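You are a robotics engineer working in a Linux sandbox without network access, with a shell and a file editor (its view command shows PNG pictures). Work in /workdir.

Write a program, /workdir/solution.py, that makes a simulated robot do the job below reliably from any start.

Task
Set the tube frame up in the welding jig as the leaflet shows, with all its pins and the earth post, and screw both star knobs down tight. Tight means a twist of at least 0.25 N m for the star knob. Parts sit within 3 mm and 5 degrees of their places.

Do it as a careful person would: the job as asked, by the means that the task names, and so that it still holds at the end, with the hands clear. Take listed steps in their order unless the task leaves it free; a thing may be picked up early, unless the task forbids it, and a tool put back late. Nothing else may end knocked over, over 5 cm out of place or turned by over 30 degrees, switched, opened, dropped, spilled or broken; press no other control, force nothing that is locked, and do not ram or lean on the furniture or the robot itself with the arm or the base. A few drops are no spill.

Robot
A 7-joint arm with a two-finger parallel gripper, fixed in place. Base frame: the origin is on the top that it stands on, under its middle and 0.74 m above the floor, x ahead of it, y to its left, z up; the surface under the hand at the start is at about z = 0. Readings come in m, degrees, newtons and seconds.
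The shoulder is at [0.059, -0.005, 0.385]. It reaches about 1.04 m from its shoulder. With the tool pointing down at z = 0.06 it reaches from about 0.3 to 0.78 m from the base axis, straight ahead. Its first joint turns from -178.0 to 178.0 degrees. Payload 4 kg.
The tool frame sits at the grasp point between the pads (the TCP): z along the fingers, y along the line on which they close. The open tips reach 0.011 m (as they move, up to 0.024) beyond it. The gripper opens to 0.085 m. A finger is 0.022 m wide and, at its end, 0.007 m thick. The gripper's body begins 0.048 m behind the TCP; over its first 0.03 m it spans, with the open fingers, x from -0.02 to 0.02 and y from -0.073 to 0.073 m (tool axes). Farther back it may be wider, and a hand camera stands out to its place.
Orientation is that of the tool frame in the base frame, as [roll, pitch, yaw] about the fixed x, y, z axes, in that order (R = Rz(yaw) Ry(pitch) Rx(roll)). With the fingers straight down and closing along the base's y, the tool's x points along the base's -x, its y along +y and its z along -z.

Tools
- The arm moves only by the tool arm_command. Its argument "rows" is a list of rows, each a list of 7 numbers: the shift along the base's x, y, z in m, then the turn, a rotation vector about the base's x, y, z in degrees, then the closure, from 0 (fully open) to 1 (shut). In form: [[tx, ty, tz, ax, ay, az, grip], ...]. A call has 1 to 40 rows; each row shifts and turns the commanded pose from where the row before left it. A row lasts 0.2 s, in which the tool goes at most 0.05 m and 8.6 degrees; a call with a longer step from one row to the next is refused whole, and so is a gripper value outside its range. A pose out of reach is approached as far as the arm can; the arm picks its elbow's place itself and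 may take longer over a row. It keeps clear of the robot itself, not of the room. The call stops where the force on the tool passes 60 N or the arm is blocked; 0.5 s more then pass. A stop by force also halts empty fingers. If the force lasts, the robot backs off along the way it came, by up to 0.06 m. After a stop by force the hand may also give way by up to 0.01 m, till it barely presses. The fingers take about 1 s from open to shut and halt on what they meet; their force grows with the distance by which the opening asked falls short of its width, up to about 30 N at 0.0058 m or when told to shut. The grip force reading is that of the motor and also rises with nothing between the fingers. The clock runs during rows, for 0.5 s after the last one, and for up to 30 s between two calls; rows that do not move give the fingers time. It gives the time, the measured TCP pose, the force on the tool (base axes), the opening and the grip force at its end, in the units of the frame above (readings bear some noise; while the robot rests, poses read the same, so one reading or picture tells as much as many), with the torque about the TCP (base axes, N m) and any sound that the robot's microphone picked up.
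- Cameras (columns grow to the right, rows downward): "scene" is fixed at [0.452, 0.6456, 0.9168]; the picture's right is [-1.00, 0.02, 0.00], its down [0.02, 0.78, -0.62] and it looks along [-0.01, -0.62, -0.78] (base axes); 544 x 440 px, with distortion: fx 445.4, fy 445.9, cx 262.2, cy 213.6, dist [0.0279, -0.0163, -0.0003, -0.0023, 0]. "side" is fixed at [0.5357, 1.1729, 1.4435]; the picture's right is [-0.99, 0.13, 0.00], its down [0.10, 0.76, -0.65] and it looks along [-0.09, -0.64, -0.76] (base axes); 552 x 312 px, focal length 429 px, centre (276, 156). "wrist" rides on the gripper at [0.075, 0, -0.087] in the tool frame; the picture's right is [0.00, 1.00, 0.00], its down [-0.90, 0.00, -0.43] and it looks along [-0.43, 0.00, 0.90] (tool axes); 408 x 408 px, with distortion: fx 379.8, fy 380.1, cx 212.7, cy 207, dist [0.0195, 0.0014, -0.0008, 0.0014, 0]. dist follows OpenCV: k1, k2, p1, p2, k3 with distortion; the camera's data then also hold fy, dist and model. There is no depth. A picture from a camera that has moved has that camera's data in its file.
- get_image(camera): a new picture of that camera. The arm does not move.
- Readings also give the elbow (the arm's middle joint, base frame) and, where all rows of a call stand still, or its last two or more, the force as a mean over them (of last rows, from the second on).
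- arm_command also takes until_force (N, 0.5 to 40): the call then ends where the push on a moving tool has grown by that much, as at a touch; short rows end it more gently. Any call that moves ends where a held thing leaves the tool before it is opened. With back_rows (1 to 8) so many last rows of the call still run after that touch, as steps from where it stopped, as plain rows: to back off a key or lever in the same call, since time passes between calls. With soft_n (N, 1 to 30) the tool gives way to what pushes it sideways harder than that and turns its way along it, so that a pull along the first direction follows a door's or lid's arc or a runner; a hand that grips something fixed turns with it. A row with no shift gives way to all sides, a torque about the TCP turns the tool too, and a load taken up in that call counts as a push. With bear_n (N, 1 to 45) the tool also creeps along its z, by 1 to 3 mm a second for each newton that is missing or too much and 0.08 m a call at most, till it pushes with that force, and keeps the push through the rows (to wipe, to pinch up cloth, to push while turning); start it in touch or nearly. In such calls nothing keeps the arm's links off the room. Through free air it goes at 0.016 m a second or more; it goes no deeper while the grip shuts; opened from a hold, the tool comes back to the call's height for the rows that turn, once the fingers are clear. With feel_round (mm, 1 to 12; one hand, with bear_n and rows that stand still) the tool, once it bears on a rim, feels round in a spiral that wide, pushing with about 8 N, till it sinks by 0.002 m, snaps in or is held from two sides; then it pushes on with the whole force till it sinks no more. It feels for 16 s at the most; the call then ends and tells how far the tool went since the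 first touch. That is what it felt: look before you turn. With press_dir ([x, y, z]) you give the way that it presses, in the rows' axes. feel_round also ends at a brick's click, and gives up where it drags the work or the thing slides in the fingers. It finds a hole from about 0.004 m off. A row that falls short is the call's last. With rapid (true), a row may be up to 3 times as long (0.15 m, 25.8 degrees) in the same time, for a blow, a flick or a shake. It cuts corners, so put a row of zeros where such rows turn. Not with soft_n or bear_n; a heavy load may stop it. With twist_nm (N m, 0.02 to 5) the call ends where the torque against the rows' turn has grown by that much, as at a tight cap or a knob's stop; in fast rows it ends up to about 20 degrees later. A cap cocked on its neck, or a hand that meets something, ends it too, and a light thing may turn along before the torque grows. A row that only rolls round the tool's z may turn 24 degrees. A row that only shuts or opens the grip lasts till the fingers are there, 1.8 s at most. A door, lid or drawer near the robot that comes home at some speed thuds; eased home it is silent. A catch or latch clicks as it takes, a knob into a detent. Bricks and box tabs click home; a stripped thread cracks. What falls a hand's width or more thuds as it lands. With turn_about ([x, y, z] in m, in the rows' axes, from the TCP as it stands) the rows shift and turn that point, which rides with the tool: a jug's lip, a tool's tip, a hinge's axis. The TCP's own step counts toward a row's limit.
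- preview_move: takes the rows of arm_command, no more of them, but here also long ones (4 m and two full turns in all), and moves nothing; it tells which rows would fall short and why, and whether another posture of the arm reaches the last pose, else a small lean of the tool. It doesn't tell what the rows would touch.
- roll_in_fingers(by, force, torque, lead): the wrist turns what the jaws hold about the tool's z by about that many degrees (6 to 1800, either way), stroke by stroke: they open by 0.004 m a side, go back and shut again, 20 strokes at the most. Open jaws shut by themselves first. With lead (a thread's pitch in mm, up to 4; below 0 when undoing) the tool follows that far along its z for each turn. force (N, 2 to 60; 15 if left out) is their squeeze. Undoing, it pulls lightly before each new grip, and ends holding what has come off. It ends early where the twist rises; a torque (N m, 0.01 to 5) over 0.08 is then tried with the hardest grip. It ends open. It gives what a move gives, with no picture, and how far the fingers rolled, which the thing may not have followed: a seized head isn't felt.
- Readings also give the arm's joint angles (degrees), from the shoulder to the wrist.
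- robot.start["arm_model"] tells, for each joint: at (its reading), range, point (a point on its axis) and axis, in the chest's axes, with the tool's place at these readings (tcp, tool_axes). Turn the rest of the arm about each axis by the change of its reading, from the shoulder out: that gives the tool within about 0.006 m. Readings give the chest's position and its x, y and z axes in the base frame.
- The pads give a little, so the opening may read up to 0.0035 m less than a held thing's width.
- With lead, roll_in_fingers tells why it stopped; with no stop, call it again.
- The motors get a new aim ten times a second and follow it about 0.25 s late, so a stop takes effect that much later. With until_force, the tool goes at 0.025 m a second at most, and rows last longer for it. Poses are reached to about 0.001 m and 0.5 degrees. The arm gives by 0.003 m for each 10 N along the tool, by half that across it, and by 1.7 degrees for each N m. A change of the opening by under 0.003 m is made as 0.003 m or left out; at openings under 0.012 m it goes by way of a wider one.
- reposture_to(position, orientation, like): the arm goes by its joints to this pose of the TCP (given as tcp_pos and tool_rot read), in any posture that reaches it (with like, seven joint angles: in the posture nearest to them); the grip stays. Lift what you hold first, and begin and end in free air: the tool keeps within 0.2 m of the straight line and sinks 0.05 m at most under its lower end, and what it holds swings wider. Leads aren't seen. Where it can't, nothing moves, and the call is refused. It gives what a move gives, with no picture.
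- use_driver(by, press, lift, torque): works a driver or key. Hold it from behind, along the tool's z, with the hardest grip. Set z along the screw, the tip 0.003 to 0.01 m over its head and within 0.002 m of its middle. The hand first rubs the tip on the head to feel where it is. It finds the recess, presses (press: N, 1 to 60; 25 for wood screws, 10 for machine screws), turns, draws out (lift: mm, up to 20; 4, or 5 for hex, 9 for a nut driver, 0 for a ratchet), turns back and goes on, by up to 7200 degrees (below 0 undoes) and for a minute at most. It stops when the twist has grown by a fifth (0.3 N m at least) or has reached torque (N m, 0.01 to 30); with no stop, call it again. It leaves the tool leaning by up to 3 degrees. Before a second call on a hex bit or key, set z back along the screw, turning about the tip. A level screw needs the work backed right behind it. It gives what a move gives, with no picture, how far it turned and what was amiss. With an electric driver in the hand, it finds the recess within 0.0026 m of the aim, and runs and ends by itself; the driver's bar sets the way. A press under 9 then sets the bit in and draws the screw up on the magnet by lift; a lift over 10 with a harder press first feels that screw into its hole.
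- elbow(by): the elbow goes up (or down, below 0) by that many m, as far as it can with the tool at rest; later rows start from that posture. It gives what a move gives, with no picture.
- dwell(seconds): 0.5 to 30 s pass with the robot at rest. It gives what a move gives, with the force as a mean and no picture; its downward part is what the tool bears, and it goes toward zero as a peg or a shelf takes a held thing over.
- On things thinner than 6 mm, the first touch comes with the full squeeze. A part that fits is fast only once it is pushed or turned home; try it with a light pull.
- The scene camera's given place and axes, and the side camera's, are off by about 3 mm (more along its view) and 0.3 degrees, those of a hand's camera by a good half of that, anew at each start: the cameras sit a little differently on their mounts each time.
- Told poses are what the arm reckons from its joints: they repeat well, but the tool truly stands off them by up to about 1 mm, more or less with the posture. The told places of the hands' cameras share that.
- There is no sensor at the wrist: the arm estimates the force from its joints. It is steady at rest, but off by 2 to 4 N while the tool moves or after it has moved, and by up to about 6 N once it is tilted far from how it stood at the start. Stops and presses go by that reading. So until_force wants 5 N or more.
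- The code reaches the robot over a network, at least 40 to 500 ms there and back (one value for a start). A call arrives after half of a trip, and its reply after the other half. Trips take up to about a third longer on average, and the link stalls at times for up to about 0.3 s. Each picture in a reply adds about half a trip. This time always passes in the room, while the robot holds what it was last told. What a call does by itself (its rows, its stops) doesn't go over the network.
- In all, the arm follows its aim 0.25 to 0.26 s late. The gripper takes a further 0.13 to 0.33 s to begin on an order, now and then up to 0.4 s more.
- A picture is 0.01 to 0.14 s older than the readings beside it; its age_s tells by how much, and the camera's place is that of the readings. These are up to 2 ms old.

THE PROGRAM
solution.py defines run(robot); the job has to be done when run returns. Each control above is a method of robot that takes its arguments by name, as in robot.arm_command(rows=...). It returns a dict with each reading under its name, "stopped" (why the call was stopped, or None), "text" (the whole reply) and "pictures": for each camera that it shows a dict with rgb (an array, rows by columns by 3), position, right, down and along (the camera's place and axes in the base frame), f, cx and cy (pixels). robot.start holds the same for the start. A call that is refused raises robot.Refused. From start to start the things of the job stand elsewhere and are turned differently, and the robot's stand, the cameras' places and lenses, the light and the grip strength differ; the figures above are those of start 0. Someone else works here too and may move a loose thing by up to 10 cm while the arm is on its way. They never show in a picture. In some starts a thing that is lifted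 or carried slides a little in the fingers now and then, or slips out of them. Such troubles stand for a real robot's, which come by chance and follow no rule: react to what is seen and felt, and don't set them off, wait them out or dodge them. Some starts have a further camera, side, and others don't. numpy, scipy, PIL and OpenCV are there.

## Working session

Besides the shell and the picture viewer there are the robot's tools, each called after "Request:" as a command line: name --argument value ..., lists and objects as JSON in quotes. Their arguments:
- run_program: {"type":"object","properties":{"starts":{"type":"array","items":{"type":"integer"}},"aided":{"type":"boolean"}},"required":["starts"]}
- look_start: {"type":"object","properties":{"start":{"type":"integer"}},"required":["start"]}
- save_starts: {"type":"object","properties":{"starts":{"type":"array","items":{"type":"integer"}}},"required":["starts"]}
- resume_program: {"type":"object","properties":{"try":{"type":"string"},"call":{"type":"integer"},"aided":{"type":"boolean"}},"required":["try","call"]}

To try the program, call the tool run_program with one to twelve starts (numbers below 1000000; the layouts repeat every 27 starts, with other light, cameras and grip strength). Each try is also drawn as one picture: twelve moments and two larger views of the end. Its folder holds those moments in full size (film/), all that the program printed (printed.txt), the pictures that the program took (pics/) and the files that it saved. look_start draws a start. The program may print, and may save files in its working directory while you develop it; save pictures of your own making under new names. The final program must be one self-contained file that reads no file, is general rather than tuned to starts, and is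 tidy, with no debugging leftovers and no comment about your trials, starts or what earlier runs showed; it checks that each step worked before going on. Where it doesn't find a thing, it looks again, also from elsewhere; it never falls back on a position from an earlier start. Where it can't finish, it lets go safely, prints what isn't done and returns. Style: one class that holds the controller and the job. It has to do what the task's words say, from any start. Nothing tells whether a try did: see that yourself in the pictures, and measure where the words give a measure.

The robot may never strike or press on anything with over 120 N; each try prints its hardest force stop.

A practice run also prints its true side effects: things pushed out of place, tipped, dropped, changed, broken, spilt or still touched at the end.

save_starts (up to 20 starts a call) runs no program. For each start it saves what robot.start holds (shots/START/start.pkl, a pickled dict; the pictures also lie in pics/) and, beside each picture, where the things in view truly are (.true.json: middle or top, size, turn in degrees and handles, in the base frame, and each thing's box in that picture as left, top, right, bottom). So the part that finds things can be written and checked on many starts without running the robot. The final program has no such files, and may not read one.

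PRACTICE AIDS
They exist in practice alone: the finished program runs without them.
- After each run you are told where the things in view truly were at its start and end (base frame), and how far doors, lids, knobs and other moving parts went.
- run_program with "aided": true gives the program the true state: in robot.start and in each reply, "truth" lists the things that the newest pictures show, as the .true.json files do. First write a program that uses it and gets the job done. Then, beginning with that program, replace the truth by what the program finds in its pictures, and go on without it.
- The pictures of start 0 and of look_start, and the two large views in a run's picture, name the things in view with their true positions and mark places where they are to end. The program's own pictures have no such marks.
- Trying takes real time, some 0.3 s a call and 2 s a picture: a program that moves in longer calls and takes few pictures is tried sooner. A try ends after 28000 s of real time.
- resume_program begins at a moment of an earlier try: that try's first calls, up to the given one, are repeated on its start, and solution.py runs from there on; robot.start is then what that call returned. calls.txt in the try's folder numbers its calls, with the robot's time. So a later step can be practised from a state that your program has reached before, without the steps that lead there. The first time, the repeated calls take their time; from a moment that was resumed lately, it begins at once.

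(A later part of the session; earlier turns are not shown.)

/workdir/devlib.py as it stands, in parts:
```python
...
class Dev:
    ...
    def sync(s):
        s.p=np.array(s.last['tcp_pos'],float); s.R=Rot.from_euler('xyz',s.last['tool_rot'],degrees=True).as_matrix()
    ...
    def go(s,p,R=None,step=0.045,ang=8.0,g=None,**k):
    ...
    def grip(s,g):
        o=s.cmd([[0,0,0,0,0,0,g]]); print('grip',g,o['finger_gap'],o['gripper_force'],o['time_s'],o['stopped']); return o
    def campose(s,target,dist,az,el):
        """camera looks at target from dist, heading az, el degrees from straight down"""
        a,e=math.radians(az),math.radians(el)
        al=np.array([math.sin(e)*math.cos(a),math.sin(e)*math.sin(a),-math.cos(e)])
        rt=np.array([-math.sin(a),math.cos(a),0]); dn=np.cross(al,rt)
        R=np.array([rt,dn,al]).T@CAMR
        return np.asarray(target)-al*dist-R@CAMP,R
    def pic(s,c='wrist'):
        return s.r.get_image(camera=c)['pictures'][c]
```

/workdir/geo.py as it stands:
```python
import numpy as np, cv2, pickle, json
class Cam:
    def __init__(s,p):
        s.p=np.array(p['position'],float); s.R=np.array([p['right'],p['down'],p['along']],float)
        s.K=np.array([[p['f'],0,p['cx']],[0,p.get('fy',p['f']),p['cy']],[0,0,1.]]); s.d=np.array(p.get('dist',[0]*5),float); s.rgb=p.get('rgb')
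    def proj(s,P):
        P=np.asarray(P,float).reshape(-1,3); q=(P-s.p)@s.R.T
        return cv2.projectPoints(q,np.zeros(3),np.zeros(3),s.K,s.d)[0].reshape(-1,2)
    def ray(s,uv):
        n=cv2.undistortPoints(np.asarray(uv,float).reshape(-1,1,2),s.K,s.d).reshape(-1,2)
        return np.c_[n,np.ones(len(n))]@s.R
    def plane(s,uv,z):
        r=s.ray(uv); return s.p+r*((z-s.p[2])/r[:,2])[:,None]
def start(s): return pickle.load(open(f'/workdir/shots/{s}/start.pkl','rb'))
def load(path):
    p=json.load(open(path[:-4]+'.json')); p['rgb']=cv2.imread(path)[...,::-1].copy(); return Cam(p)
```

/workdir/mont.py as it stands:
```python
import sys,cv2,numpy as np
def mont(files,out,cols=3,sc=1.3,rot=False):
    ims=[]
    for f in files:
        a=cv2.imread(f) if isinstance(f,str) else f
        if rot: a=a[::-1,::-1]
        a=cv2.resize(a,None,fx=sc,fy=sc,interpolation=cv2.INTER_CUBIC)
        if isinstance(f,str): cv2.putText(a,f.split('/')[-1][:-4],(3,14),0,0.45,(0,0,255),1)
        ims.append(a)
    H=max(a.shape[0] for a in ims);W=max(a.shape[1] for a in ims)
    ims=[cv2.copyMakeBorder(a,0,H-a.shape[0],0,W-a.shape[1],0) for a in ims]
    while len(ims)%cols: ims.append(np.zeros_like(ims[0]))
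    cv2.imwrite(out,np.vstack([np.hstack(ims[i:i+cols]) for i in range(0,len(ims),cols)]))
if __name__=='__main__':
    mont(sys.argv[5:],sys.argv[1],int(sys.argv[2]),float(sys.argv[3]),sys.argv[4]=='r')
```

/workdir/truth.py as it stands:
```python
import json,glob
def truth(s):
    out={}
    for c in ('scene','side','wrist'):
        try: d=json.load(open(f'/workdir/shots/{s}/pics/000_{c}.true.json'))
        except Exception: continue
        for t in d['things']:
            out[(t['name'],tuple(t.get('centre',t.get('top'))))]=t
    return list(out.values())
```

View /workdir/v/a.png

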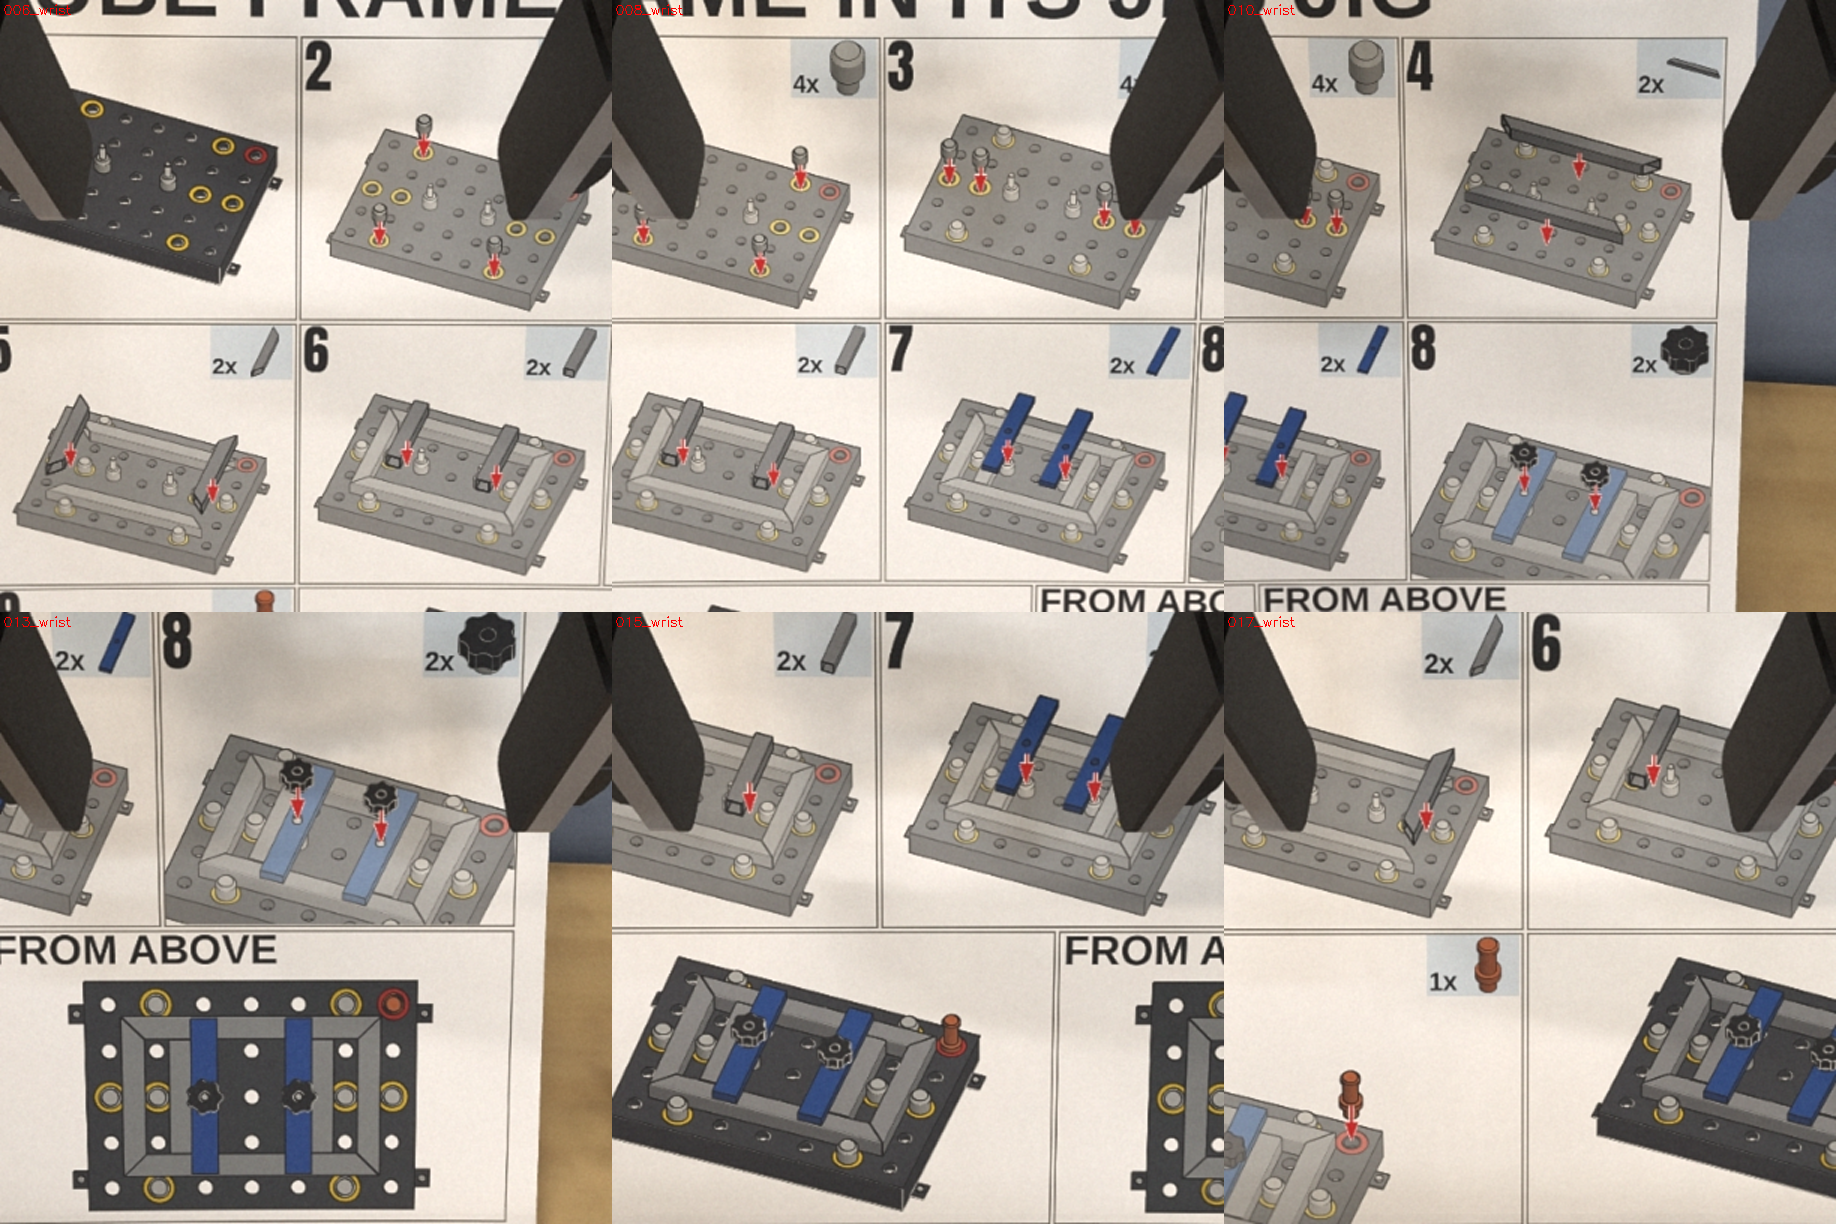

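```bash
cd /workdir; python3 -c "
from geo import *
a=cv2.imread('runs/004_start0/pics/013_wrist.png')[::-1,::-1]
src=(np.array([[108,1005],[393,1004],[391,1187],[112,1187]],np.float32)-[0,612])/1.5
dst=np.array([[150,100],[750,100],[750,500],[150,500]],np.float32)
H=cv2.getPerspectiveTransform(src.astype(np.float32),dst)
b=cv2.warpPerspective(a,H,(900,600),flags=cv2.INTER_CUBIC)
c=cv2.resize(cv2.imread('runs/004_start0/pics/021_wrist.png'),(900,900),interpolation=cv2.INTER_CUBIC)
cv2.imwrite('v/a.png',np.hstack([np.vstack([b,np.zeros((300,900,3),np.uint8)]),c]))
"; cat runs/004_start0/pics/021_wrist.json
```

```text
{"position": [0.3293, -0.0603, 0.4596], "right": [0.7091, 0.7052, 0.003], "down": [0.7052, -0.7091, -0.0021], "along": [0.0007, 0.0036, -1.0], "f": 379.8, "cx": 212.7, "cy": 207.0, "fy": 380.1, "dist": [0.0195, 0.0014, -0.0008, 0.0014, 0], "model": "radial", "age_s": 0.094}
```

View /workdir/v/a.png

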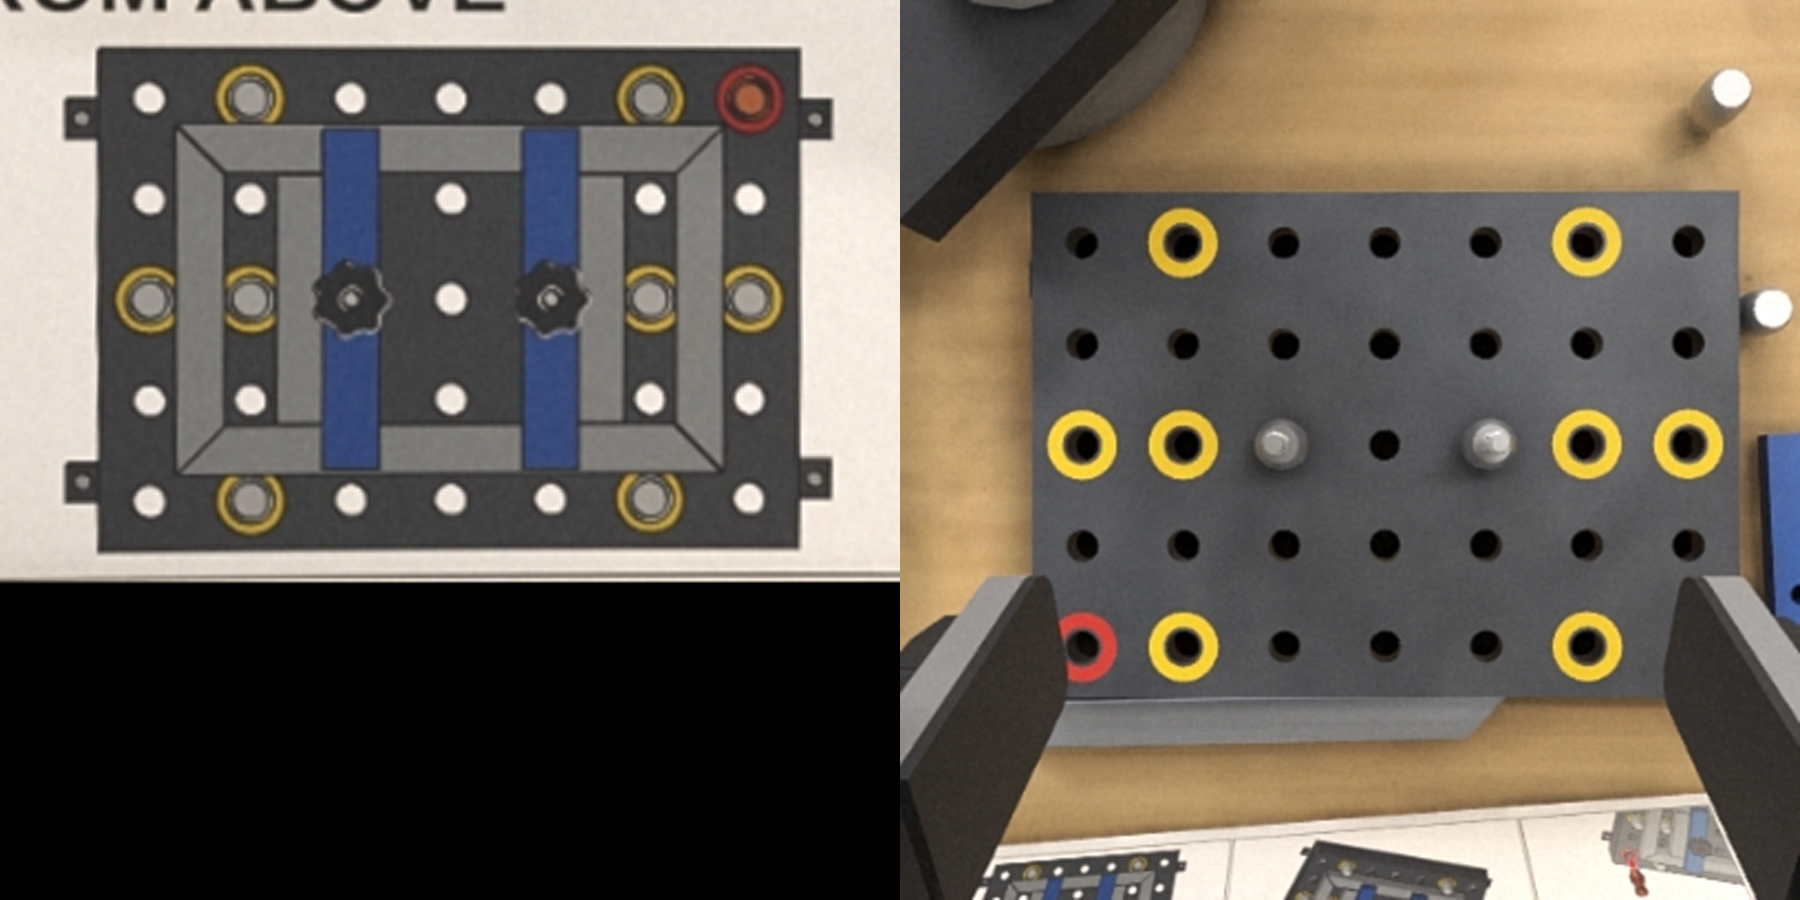

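```bash
cd /workdir; cat > jig0.py <<'E'
from geo import *
import itertools
RINGS=np.array([(-100,100),(100,100),(-100,-100),(100,-100),(-150,0),(-100,0),(100,0),(150,0)])/1000.
def ortho(c,z,x0,y0,w,h,res):
    xs=x0+np.arange(w)*res; ys=y0+np.arange(h)*res
    X,Y=np.meshgrid(xs,ys); P=np.c_[X.ravel(),Y.ravel(),np.full(X.size,z)]
    q=(P-c.p)@c.R.T; n=q[:,:2]/np.maximum(q[:,2:],1e-3); r2=(n**2).sum(1); k1,k2,p1,p2,_=c.d
    f=1+k1*r2+k2*r2*r2
    u=n[:,0]*f+2*p1*n[:,0]*n[:,1]+p2*(r2+2*n[:,0]**2); v=n[:,1]*f+p1*(r2+2*n[:,1]**2)+2*p2*n[:,0]*n[:,1]
    u=u*c.K[0,0]+c.K[0,2]; v=v*c.K[1,1]+c.K[1,2]; u[r2>1.2]=-9
    return cv2.remap(c.rgb,u.reshape(h,w).astype(np.float32),v.reshape(h,w).astype(np.float32),cv2.INTER_CUBIC)
def findjig(c):
    res=0.002; o=ortho(c,0.045,-0.1,-0.7,450,700,res).astype(np.float32)
    yel=(o[...,0]+o[...,1])/2-o[...,2]
    g=np.mgrid[-13:14,-13:14]*res; r=np.hypot(*g)
    ring=((r>0.0105)&(r<0.0165)).astype(np.float32); out=((r>0.02)&(r<0.025)).astype(np.float32); inn=(r<0.007).astype(np.float32)
    f=lambda a,k: cv2.filter2D(a,-1,k/k.sum())
    sc=f(yel,ring)-np.maximum(f(yel,out),f(yel,inn))
    pk=(sc==cv2.dilate(sc,np.ones((15,15))))&(sc>15)
    ys,xs=np.nonzero(pk); P=np.c_[xs*res-0.1,ys*res-0.7]; w=sc[ys,xs]; i=np.argsort(-w)[:14]; P=P[i]
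    red=o[...,0]-o[...,1]; rs=f(red,ring)-f(red,out)
    best=None
    for a,b in itertools.permutations(range(len(P)),2):
        for i,j in itertools.combinations(range(8),2):
            d=P[b]-P[a]; e=RINGS[j]-RINGS[i]
            if abs(np.hypot(*d)-np.hypot(*e))>0.008 or np.hypot(*e)<0.09: continue
            t=np.arctan2(d[1],d[0])-np.arctan2(e[1],e[0]); R=np.array([[np.cos(t),-np.sin(t)],[np.sin(t),np.cos(t)]])
            cen=(P[a]+P[b])/2-R@(RINGS[i]+RINGS[j])/2
            D=np.linalg.norm((RINGS@R.T+cen)[:,None]-P[None],axis=2).min(1)
            q=cen+R@[0.15,0.1]
            s=np.exp(-(D/0.006)**2).sum()+0.01*rs[int((q[1]+0.7)/res)%700,int((q[0]+0.1)/res)%450]
            if best is None or s>best[0]: best=(s,cen,t)
    return best
if __name__=='__main__':
    J={}
    for s in range(27):
        P=start(s)['pictures']; b=max((findjig(Cam(P[k])) or (0,0,0) for k in ('scene','side')),key=lambda b:b[0])
        J[s]=[*b[1],(np.degrees(b[2])+180)%360-180]
        R=np.array([[np.cos(b[2]),-np.sin(b[2])],[np.sin(b[2]),np.cos(b[2])]])
        print(s,round(b[0],1),np.round(J[s],3),'robot in jig',np.round(-b[1]@R,3),'arm r',np.round(np.hypot(b[1][0]-.06,b[1][1]),3))
    json.dump(J,open('jigs.json','w'))
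E
python3 jig0.py
cat > plotall.py <<'E'
from geo import *
from truth import truth
J=json.load(open('jigs.json'))
def rot(t): t=np.radians(t); return np.array([[np.cos(t),-np.sin(t)],[np.sin(t),np.cos(t)]])
im=np.full((1000,1600,3),255,np.uint8)
px=lambda p: np.round(np.c_[800+p[:,0]*1000,450-p[:,1]*1000]).astype(np.int32)
box=lambda c,l,w,t: np.array([[1,1],[1,-1],[-1,-1],[-1,1]])*[l/2,w/2]@rot(t).T+c
cv2.polylines(im,[px(box([0,0],.35,.25,0))],True,(0,0,0),2)
col={'stop pin':(0,0,255),'clamp bar':(255,0,0),'long mitred tube':(0,120,0),'short mitred tube':(0,200,200),'cross tube':(200,0,200),'copper earth post':(0,100,255)}
for s in range(27):
    x,y,t=J[str(s)]; R=rot(t)
    for o in truth(s):
        c=(np.array(o['centre'][:2])-[x,y])@R
        cv2.polylines(im,[px(box(c,o['size'][0],o['size'][1],o['yaw']-t))],True,col[o['name']],1)
    a=px(((np.array([[0,0],[0.06,0]])-[x,y])@R)); cv2.line(im,tuple(a[0]),tuple(a[1]),(0,0,0),1); cv2.circle(im,tuple(a[1]),3,(0,0,0),-1)
cv2.imwrite('v/a.png',im)
E
python3 plotall.py
```

```text
0 8.4 [ 3.34000e-01 -5.20000e-02 -1.35056e+02] robot in jig [ 0.199 -0.273] arm r 0.279
1 8.2 [  0.268   0.159 -90.   ] robot in jig [ 0.159 -0.268] arm r 0.262
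2 8.2 [  0.319   0.161 -90.232] robot in jig [ 0.162 -0.318] arm r 0.305
3 8.2 [ 3.76e-01 -8.60e-02 -1.35e+02] robot in jig [ 0.205 -0.327] arm r 0.327
4 8.4 [  0.323   0.104 -89.712] robot in jig [ 0.102 -0.324] arm r 0.283
5 8.3 [  0.314   0.102 -90.   ] robot in jig [ 0.102 -0.314] arm r 0.274
6 8.1 [ 3.26e-01 -5.30e-02 -1.35e+02] robot in jig [ 0.193 -0.268] arm r 0.271
7 8.0 [  0.327   0.194 -89.618] robot in jig [ 0.192 -0.328] arm r 0.33
8 8.3 [ 3.65000e-01 -8.50000e-02 -1.34594e+02] robot in jig [ 0.196 -0.32 ] arm r 0.317
9 8.4 [  0.264   0.152 -90.   ] robot in jig [ 0.152 -0.264] arm r 0.254
10 8.2 [  0.276   0.159 -90.   ] robot in jig [ 0.159 -0.276] arm r 0.268
11 8.0 [  0.321   0.149 -90.462] robot in jig [ 0.152 -0.32 ] arm r 0.3
12 8.5 [ 2.97000e-01 -8.10000e-02 -1.35406e+02] robot in jig [ 0.155 -0.266] arm r 0.25
13 7.5 [ 4.09000e-01  3.70000e-02 -1.34588e+02] robot in jig [ 0.313 -0.265] arm r 0.351
14 7.9 [ 3.76000e-01 -8.10000e-02 -1.35112e+02] robot in jig [ 0.209 -0.323] arm r 0.326
15 8.3 [  0.316   0.191 -90.   ] robot in jig [ 0.191 -0.316] arm r 0.319
16 8.1 [ 3.69e-01 -8.50e-02 -1.35e+02] robot in jig [ 0.201 -0.321] arm r 0.32
17 7.9 [  0.32    0.287 -89.843] robot in jig [ 0.286 -0.321] arm r 0.387
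18 8.1 [ 3.35000e-01 -1.08000e-01 -1.35162e+02] robot in jig [ 0.162 -0.312] arm r 0.295
19 8.4 [  0.273   0.154 -89.543] robot in jig [ 0.152 -0.274] arm r 0.263
20 8.3 [  0.324   0.204 -90.   ] robot in jig [ 0.204 -0.324] arm r 0.334
21 8.1 [ 3.7300e-01 -9.0000e-02 -1.3468e+02] robot in jig [ 0.198 -0.328] arm r 0.325
22 7.9 [  0.27    0.154 -90.   ] robot in jig [ 0.154 -0.27 ] arm r 0.26
23 8.2 [ 2.94000e-01 -8.30000e-02 -1.34838e+02] robot in jig [ 0.148 -0.266] arm r 0.248
24 8.4 [  0.273   0.15  -89.712] robot in jig [ 0.149 -0.274] arm r 0.261
25 8.1 [  0.321   0.105 -89.427] robot in jig [ 0.102 -0.322] arm r 0.281
26 8.1 [  0.323   0.204 -89.712] robot in jig [ 0.202 -0.324] arm r 0.333
```

View /workdir/v/a.png

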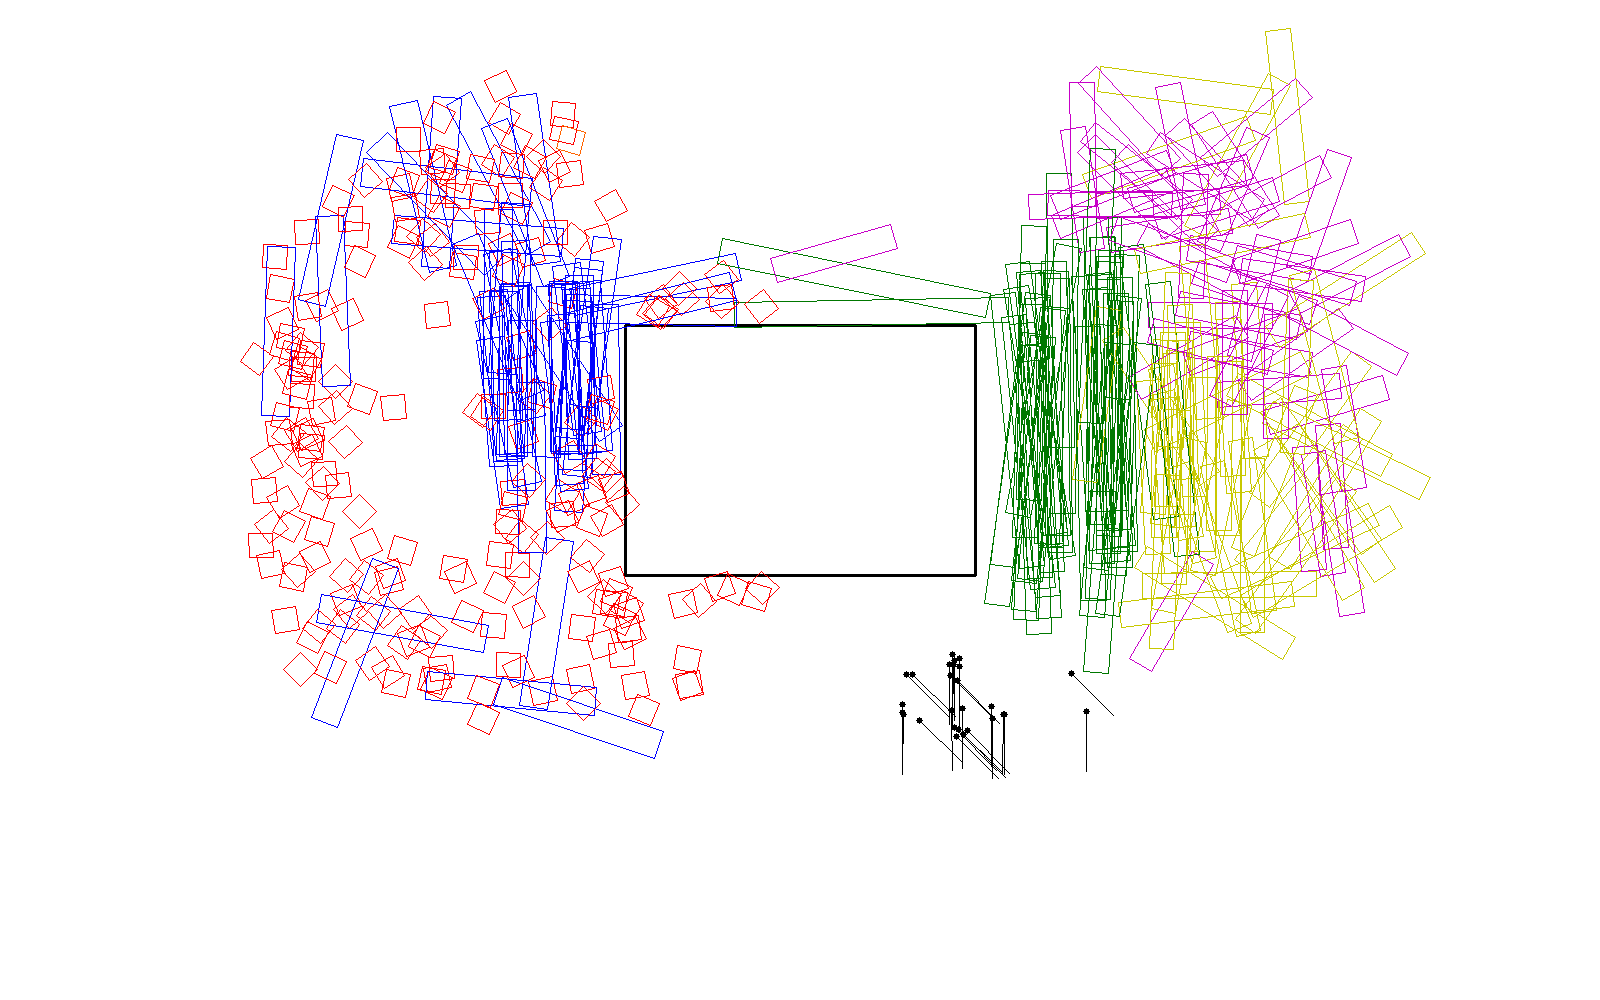

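```bash
cd /workdir
python3 - <<'E'
from geo import *
from scipy.spatial.transform import Rotation as Rot
s=start(0); m=s['arm_model']
A=np.array(m['axis']);P=np.array(m['point'])+s['chest position'];q0=np.array(m['at'])
def fk(q):
    R=np.eye(3);t=np.zeros(3);pts=[];ax=[]
    for a,p,d in zip(A,P,np.radians(np.array(q)-q0)):
        pts.append(R@p+t);ax.append(R@a)
        r=Rot.from_rotvec(a/np.linalg.norm(a)*d).as_matrix(); t=t+R@(p-r@p); R=R@r
    return R@(np.array(m['tcp'])+s['chest position'])+t, R@np.array(m['tool_axes']).T,np.array(pts),np.array(ax)
np.set_printoptions(precision=4,suppress=True)
for x in fk([0]*7): print(x)
for k in (1,7,20,24):
    o=start(k); print(fk(o['arm_model']['at'])[0]-o['tcp_pos'])
print(fk([-93.2, 22.8, -88.8, 125.0, -152.9, -57.7, -10.7])[0])
for k,pts in [(0,np.array([[1170,517],[1415,516],[1570,877],[1255,880]])/3)]:
    c=Cam(start(k)['pictures']['scene'])
    for z in (0.09,0.1): print(c.plane(pts,z))
E
python3 -c "
import cv2
from mont import mont
mont([cv2.imread('shots/0/pics/000_scene.png')[130:330,344:544],cv2.imread('shots/9/pics/000_scene.png')[100:300,110:310],cv2.imread('shots/20/pics/000_scene.png')[100:300,344:544]],'v/a.png',3,3)"
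```

```text
[0.0601 0.0014 1.4294]
[[-1.     -0.      0.0001]
 [ 0.     -1.     -0.0001]
 [ 0.0001 -0.0001  1.    ]]
[[ 0.0601  0.      0.2565]
 [ 0.0601 -0.0054  0.3848]
 [ 0.0601 -0.0118  0.5953]
 [ 0.0601 -0.0054  0.8056]
 [ 0.0601  0.001   1.014 ]
 [ 0.0601  0.0011  1.1199]
 [ 0.0601  0.0014  1.2873]]
[[ 0.      0.      1.    ]
 [-0.0001  1.      0.    ]
 [-0.0001  0.0001 -1.    ]
 [-0.      1.      0.    ]
 [-0.0001  0.     -1.    ]
 [ 0.      1.      0.0001]
 [-0.0001  0.0001 -1.    ]]
[-0.     -0.0003 -0.0002]
[ 0.0001 -0.0001 -0.0002]
[0.0002 0.0001 0.    ]
[ 0.0001 -0.0002 -0.    ]
[ 0.3003 -0.0995  0.2998]
[[ 0.1092 -0.1423  0.09  ]
 [-0.0993 -0.139   0.09  ]
 [-0.0984  0.2053  0.09  ]
 [ 0.1192  0.2039  0.09  ]]
[[ 0.1133 -0.1327  0.1   ]
 [-0.0926 -0.1295  0.1   ]
 [-0.0917  0.2106  0.1   ]
 [ 0.1233  0.2092  0.1   ]]
```

View /workdir/v/a.png

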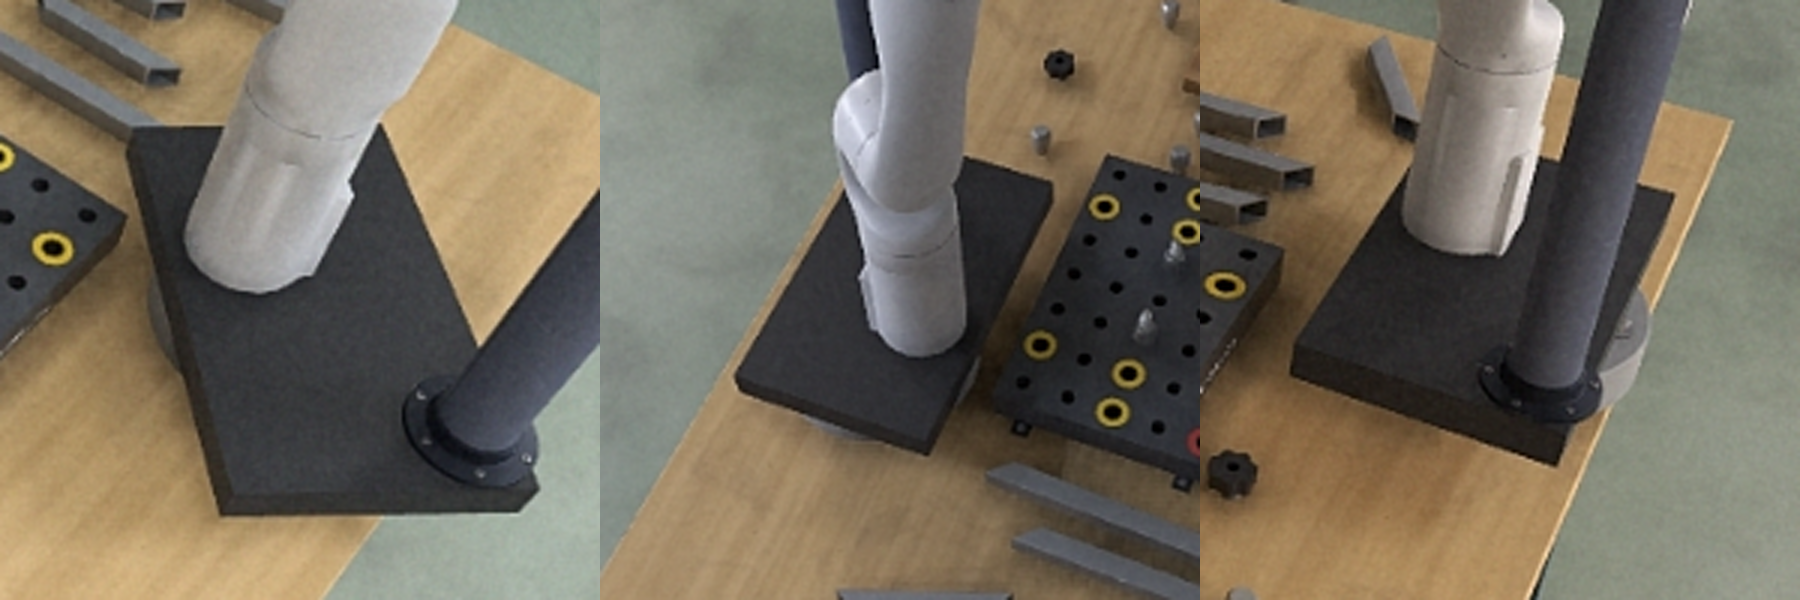

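```bash
cd /workdir
cat >> devlib.py <<'E'

S=np.array([0.06,0,0.3848]); L1,L2,L3=0.4208,0.3143,0.3095
LO=np.array([-175,-126,-175,2,-175,-117,-175.]); HI=np.array([175,126,175,145,175,117,175.])
def rz(a):
    a=np.asarray(a,float); c,s=np.cos(a),np.sin(a); z=0*c; return np.moveaxis(np.array([[c,-s,z],[s,c,z],[z,z,z+1]]),(0,1),(-2,-1))
def ry(a):
    a=np.asarray(a,float); c,s=np.cos(a),np.sin(a); z=0*c; return np.moveaxis(np.array([[c,z,s],[z,z+1,z],[-s,z,c]]),(0,1),(-2,-1))
def wrap(a): return (a+180)%360-180
def zyz(M):
    return np.degrees(np.stack([np.arctan2(M[:,1,2],M[:,0,2]),np.arccos(np.clip(M[:,2,2],-1,1)),np.arctan2(M[:,2,1],-M[:,2,0])],1))
def ik(p,R,sw=np.arange(-70,71,10)+0.01):
    w=np.asarray(p)-R[:,2]*L3-S; d=np.linalg.norm(w)
    c=(d*d-L1*L1-L2*L2)/(2*L1*L2)
    if abs(c)>1: return np.zeros((0,7)),sw[:0]
    q4=np.arccos(c); al=np.arctan2(L2*np.sin(q4),L1+L2*c)
    U=rz(np.arctan2(w[1],w[0]))@ry(np.arccos(w[2]/d))@rz(np.radians(sw))@ry(-al)
    a=zyz(U); b=zyz(np.swapaxes(U@ry(q4),1,2)@R@rz(np.pi))
    fl=lambda e: np.stack([e[:,0]+180,-e[:,1],e[:,2]+180],1)
    Q=np.vstack([np.c_[x,np.full(len(sw),np.degrees(q4)),y] for x in (a,fl(a)) for y in (b,fl(b))])
    Q=wrap(Q*[1,1,-1,1,-1,1,-1]); ok=((Q>LO)&(Q<HI)).all(1)
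    return Q[ok],np.tile(sw,4)[ok]
def pose(psi,tilt=0):
    """psi: bearing of the camera side; tilt>0 lifts the camera side"""
    return rz(np.radians(psi))@ry(np.radians(-tilt))@np.diag([1.,-1,-1])
def best(p,R):
    Q,sw=ik(p,R)
    if not len(Q): return None
    c=(sw/40)**2+(Q[:,2]/90)**2+(Q[:,4]/100)**2+(Q[:,6]/150)**4
    return Q[np.argmin(c)]
def jump(s,p,R,like=None):
    like=best(p,R) if like is None else like
    if like is None: print('no ik',p); return None
    t=s.last['time_s']; q=s.last['joint angles']
    try: o=s.r.reposture_to(position=[float(x) for x in p],orientation=[float(x) for x in Rot.from_matrix(R).as_euler('xyz',degrees=True)],like=[float(x) for x in like])
    except s.r.Refused as e: print('refused',p,np.round(like),e); return None
    s.last=o; s.sync()
    print('jump',np.round(p,3),'err',np.round((s.p-p)*1000,1),np.round(Rot.from_matrix(s.R@R.T).as_rotvec(degrees=True),1),'dt',round(o['time_s']-t,1),'dq',round(np.abs(np.array(q)-o['joint angles']).max()),'like',np.round(like).astype(int),'got',o['joint angles'],o['ft_force'],o['stopped'])
    s.p=np.array(p,float); s.R=R
    return o
Dev.jump=jump
def look(s,target,dist,psi,el):
    """camera on side psi of the target, el degrees off vertical, looking at it"""
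    p,R=s.campose(target,dist,psi+180,el)
    return p,R
Dev.look=look
E
python3 -c "
from devlib import *
print(best([0.4863, -0.2422, 0.3513],pose(180)))
print(ik([0.4863, -0.2422, 0.3513],pose(180))[0].round()[:12]); print(pose(0,20))
"
cat > solution.py <<'E'
import sys,os,time
sys.path.insert(0,'/workdir')
from devlib import *
def run(robot):
    t0=time.time()
    d=Dev(robot)
    # gripper before the scene camera
    d.jump([0.45,0.1,0.35],pose(90))
    d.jump([0.45,0.38,0.52],pose(0,0))
    R=rz(np.pi/2)@ry(np.radians(-0))@np.diag([1.,-1,-1])
    cam=robot.start['pictures']['scene']; al=cam['along']; rt=cam['right']; dn=cam['down']
    c=cam['position']+al*0.36
    for x,gs in ((al,(0,0.4,0.7,1)),(rt,(0,)),(-rt,(0.7,))):
        z=dn; R=np.array([x,np.cross(z,x),z]).T
        if d.jump(c+z*0.08,R) is None: continue
        for g in gs:
            d.grip(g); d.pic('scene')
            if x is al: d.pic()
    d.grip(0)
    print(time.time()-t0)
    d.jump([0.5,0.25,0.3],pose(30))
    for t in ([0.453,0.229,0.02],[0.653,0.335,0.012],[0.731,0.224,0.03]):
        for el,dist in ((0,0.16),(55,0.17)):
            p,R=d.look(t,dist,-30 if el==0 else 100,el)
            if el: p=p+[0,0,0.035]
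            d.jump(p+[0,0,0.05],R); d.go(p,R); o=robot.get_image(camera='wrist'); print(o.get('truth'))
            d.go(p+[0,0,0.08])
    print(time.time()-t0)
E
```

```text
[ -17.84433409   28.02520735   18.76788252   81.14643337   -9.12943048
   72.31917157 -142.66442997]
[[  10.   55.   92.   81.  -55.   96. -106.]
 [   9.   49.   83.   81.  -49.   90. -111.]
 [   8.   44.   74.   81.  -42.   85. -116.]
 [   5.   39.   63.   81.  -35.   81. -122.]
 [  -0.   34.   51.   81.  -27.   77. -128.]
 [  -8.   31.   36.   81.  -18.   74. -135.]
 [ -18.   28.   19.   81.   -9.   72. -143.]
 [ -30.   27.   -0.   81.    0.   72. -150.]
 [ -41.   28.  -19.   81.    9.   72. -158.]
 [ -51.   31.  -36.   81.   18.   74. -166.]
 [ -59.   34.  -51.   81.   27.   77. -173.]
 [ -67.   44.  -74.   81.   42.   85.  175.]]
[[ 0.93969262  0.          0.34202014]
 [ 0.         -1.          0.        ]
 [ 0.34202014  0.         -0.93969262]]
```

Request:
run_program --starts '[0]' --aided true

```text
start 0: the program ran to its end; ended at 107 s after 45 calls; force stops 0; side effects: none; picture: runs/005_start0/film.png
truly, at the start (base frame, m): short mitred tube middle [0.094, -0.335, 0.013], turned -47.0 degrees; long mitred tube middle [0.381, -0.2, 0.013], turned -134.0 degrees; cross tube middle [-0.068, -0.402, 0.013], turned 139.0 degrees; clamp bar middle [0.544, 0.05, 0.006], turned -43.0 degrees; short mitred tube middle [0.072, -0.426, 0.013], turned -41.0 degrees; long mitred tube middle [0.119, -0.248, 0.013], turned -44.0 degrees; cross tube middle [0.255, -0.479, 0.013], turned 47.0 degrees; clamp bar middle [0.777, 0.012, 0.006], turned 131.0 degrees; stop pin middle [0.421, 0.134, 0.02], turned 75.0 degrees; stop pin middle [0.453, 0.229, 0.02],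 turned 43.0 degrees; stop pin middle [0.533, 0.331, 0.02], turned -121.0 degrees; stop pin middle [0.692, -0.085, 0.02], turned 52.0 degrees; stop pin middle [0.739, -0.122, 0.02], turned 40.0 degrees; stop pin middle [0.541, 0.132, 0.02], turned -27.0 degrees; stop pin middle [0.329, 0.196, 0.02], turned 142.0 degrees; stop pin middle [0.346, 0.3, 0.02], turned 56.0 degrees
truly, at the end (base frame, m): short mitred tube middle [0.094, -0.335, 0.013], turned -47.0 degrees; long mitred tube middle [0.381, -0.2, 0.013], turned -134.0 degrees; cross tube middle [-0.068, -0.402, 0.013], turned 139.0 degrees; clamp bar middle [0.544, 0.05, 0.006], turned -43.0 degrees; short mitred tube middle [0.072, -0.426, 0.013], turned -41.0 degrees; long mitred tube middle [0.119, -0.248, 0.013], turned -44.0 degrees; cross tube middle [0.255, -0.479, 0.013], turned 47.0 degrees; clamp bar middle [0.777, 0.012, 0.006], turned 131.0 degrees; stop pin middle [0.421, 0.134, 0.02], turned 75.0 degrees; stop pin middle [0.453, 0.229, 0.02], turned 43.0 degrees; stop pin middle [0.533, 0.331, 0.02], turned -121.0 degrees; stop pin middle [0.692, -0.085, 0.02], turned 52.0 degrees; stop pin middle [0.739, -0.122, 0.02], turned 40.0 degrees; stop pin middle [0.541, 0.132, 0.02], turned -27.0 degrees; stop pin middle [0.329, 0.196, 0.02], turned 142.0 degrees; stop pin middle [0.346, 0.3, 0.02], turned 56.0 degrees
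] gap 0.0852 t 105.6 None [30.1, 86.7, -6.0, 2.4, 28.4, 98.0, 44.2]
[{'name': 'short mitred tube', 'centre': [0.094, -0.335, 0.013], 'size': [0.174, 0.025, 0.025], 'yaw': -47.0, 'tilt': 0, 'foot_top_z': [0.0, 0.025]}, {'name': 'long mitred tube', 'centre': [0.381, -0.2, 0.013], 'size': [0.274, 0.025, 0.025], 'yaw': -134.0, 'tilt': 0, 'foot_top_z': [0.0, 0.025]}, {'name': 'cross tube', 'centre': [-0.068, -0.402, 0.013], 'size': [0.124, 0.025, 0.025], 'yaw': 139.0, 'tilt': 0, 'foot_top_z': [0.0, 0.025]}, {'name': 'clamp bar', 'centre': [0.544, 0.05, 0.006], 'size': [0.17, 0.028, 0.012], 'yaw': -43.0, 'tilt': 0, 'foot_top_z': [0.0, 0.012]}, {'name': 'short mitred tube', 'centre': [0.072, -0.426, 0.013], 'size': [0.174, 0.025, 0.025], 'yaw': -41.0, 'tilt': 0, 'foot_top_z': [0.0, 0.025]}, {'name': 'long mitred tube', 'centre': [0.119, -0.248, 0.013], 'size': [0.274, 0.025, 0.025], 'yaw': -44.0, 'tilt': 0, 'foot_top_z': [0.0, 0.025]}, {'name': 'cross tube', 'centre': [0.255, -0.479, 0.013], 'size': [0.124, 0.025, 0.025], 'yaw': 47.0, 'tilt': 0, 'foot_top_z': [0.0, 0.025]}, {'name': 'clamp bar', 'centre': [0.777, 0.012, 0.006], 'size': [0.17, 0.028, 0.012], 'yaw': 131.0, 'tilt': 0, 'foot_top_z': [0.0, 0.012]}, {'name': 'stop pin', 'centre': [0.421, 0.134, 0.02], 'size': [0.024, 0.024, 0.039], 'yaw': 75.0, 'tilt': 0, 'foot_top_z': [0.0, 0.039]}, {'name': 'stop pin', 'centre': [0.453, 0.229, 0.02], 'size': [0.024, 0.024, 0.039], 'yaw': 43.0, 'tilt': 0, 'foot_top_z': [0.0, 0.039]}, {'name': 'stop pin', 'centre': [0.533, 0.331, 0.02], 'size': [0.024, 0.024, 0.039], 'yaw': -121.0, 'tilt': 0, 'foot_top_z': [0.0, 0.039]}, {'name': 'stop pin', 'centre': [0.692, -0.085, 0.02], 'size': [0.024, 0.024, 0.039], 'yaw': 52.0, 'tilt': 0, 'foot_top_z': [0.0, 0.039]}, {'name': 'stop pin', 'centre':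 [0.739, -0.122, 0.02], 'size': [0.024, 0.024, 0.039], 'yaw': 40.0, 'tilt': 0, 'foot_top_z': [0.0, 0.039]}, {'name': 'stop pin', 'centre': [0.541, 0.132, 0.02], 'size': [0.024, 0.024, 0.039], 'yaw': -27.0, 'tilt': 0, 'foot_top_z': [0.0, 0.039]}, {'name': 'stop pin', 'centre': [0.329, 0.196, 0.02], 'size': [0.024, 0.024, 0.039], 'yaw': 142.0, 'tilt': 0, 'foot_top_z': [0.0, 0.039]}, {'name': 'stop pin', 'centre': [0.346, 0.3, 0.02], 'size': [0.024, 0.024, 0.039], 'yaw': 56.0, 'tilt': 0, 'foot_top_z': [0.0, 0.039]}]
go [0.7256 0.2547 0.2037] err mm [ -5.4  -3.2 -48.8] deg [ 0.2 -0.4  0.2] F [0.4, 1.2, -1.6] gap 0.0852 t 107.1 None [30.2, 84.8, -4.5, 2.5, 27.1, 99.3, 44.9]
70.30348873138428
```

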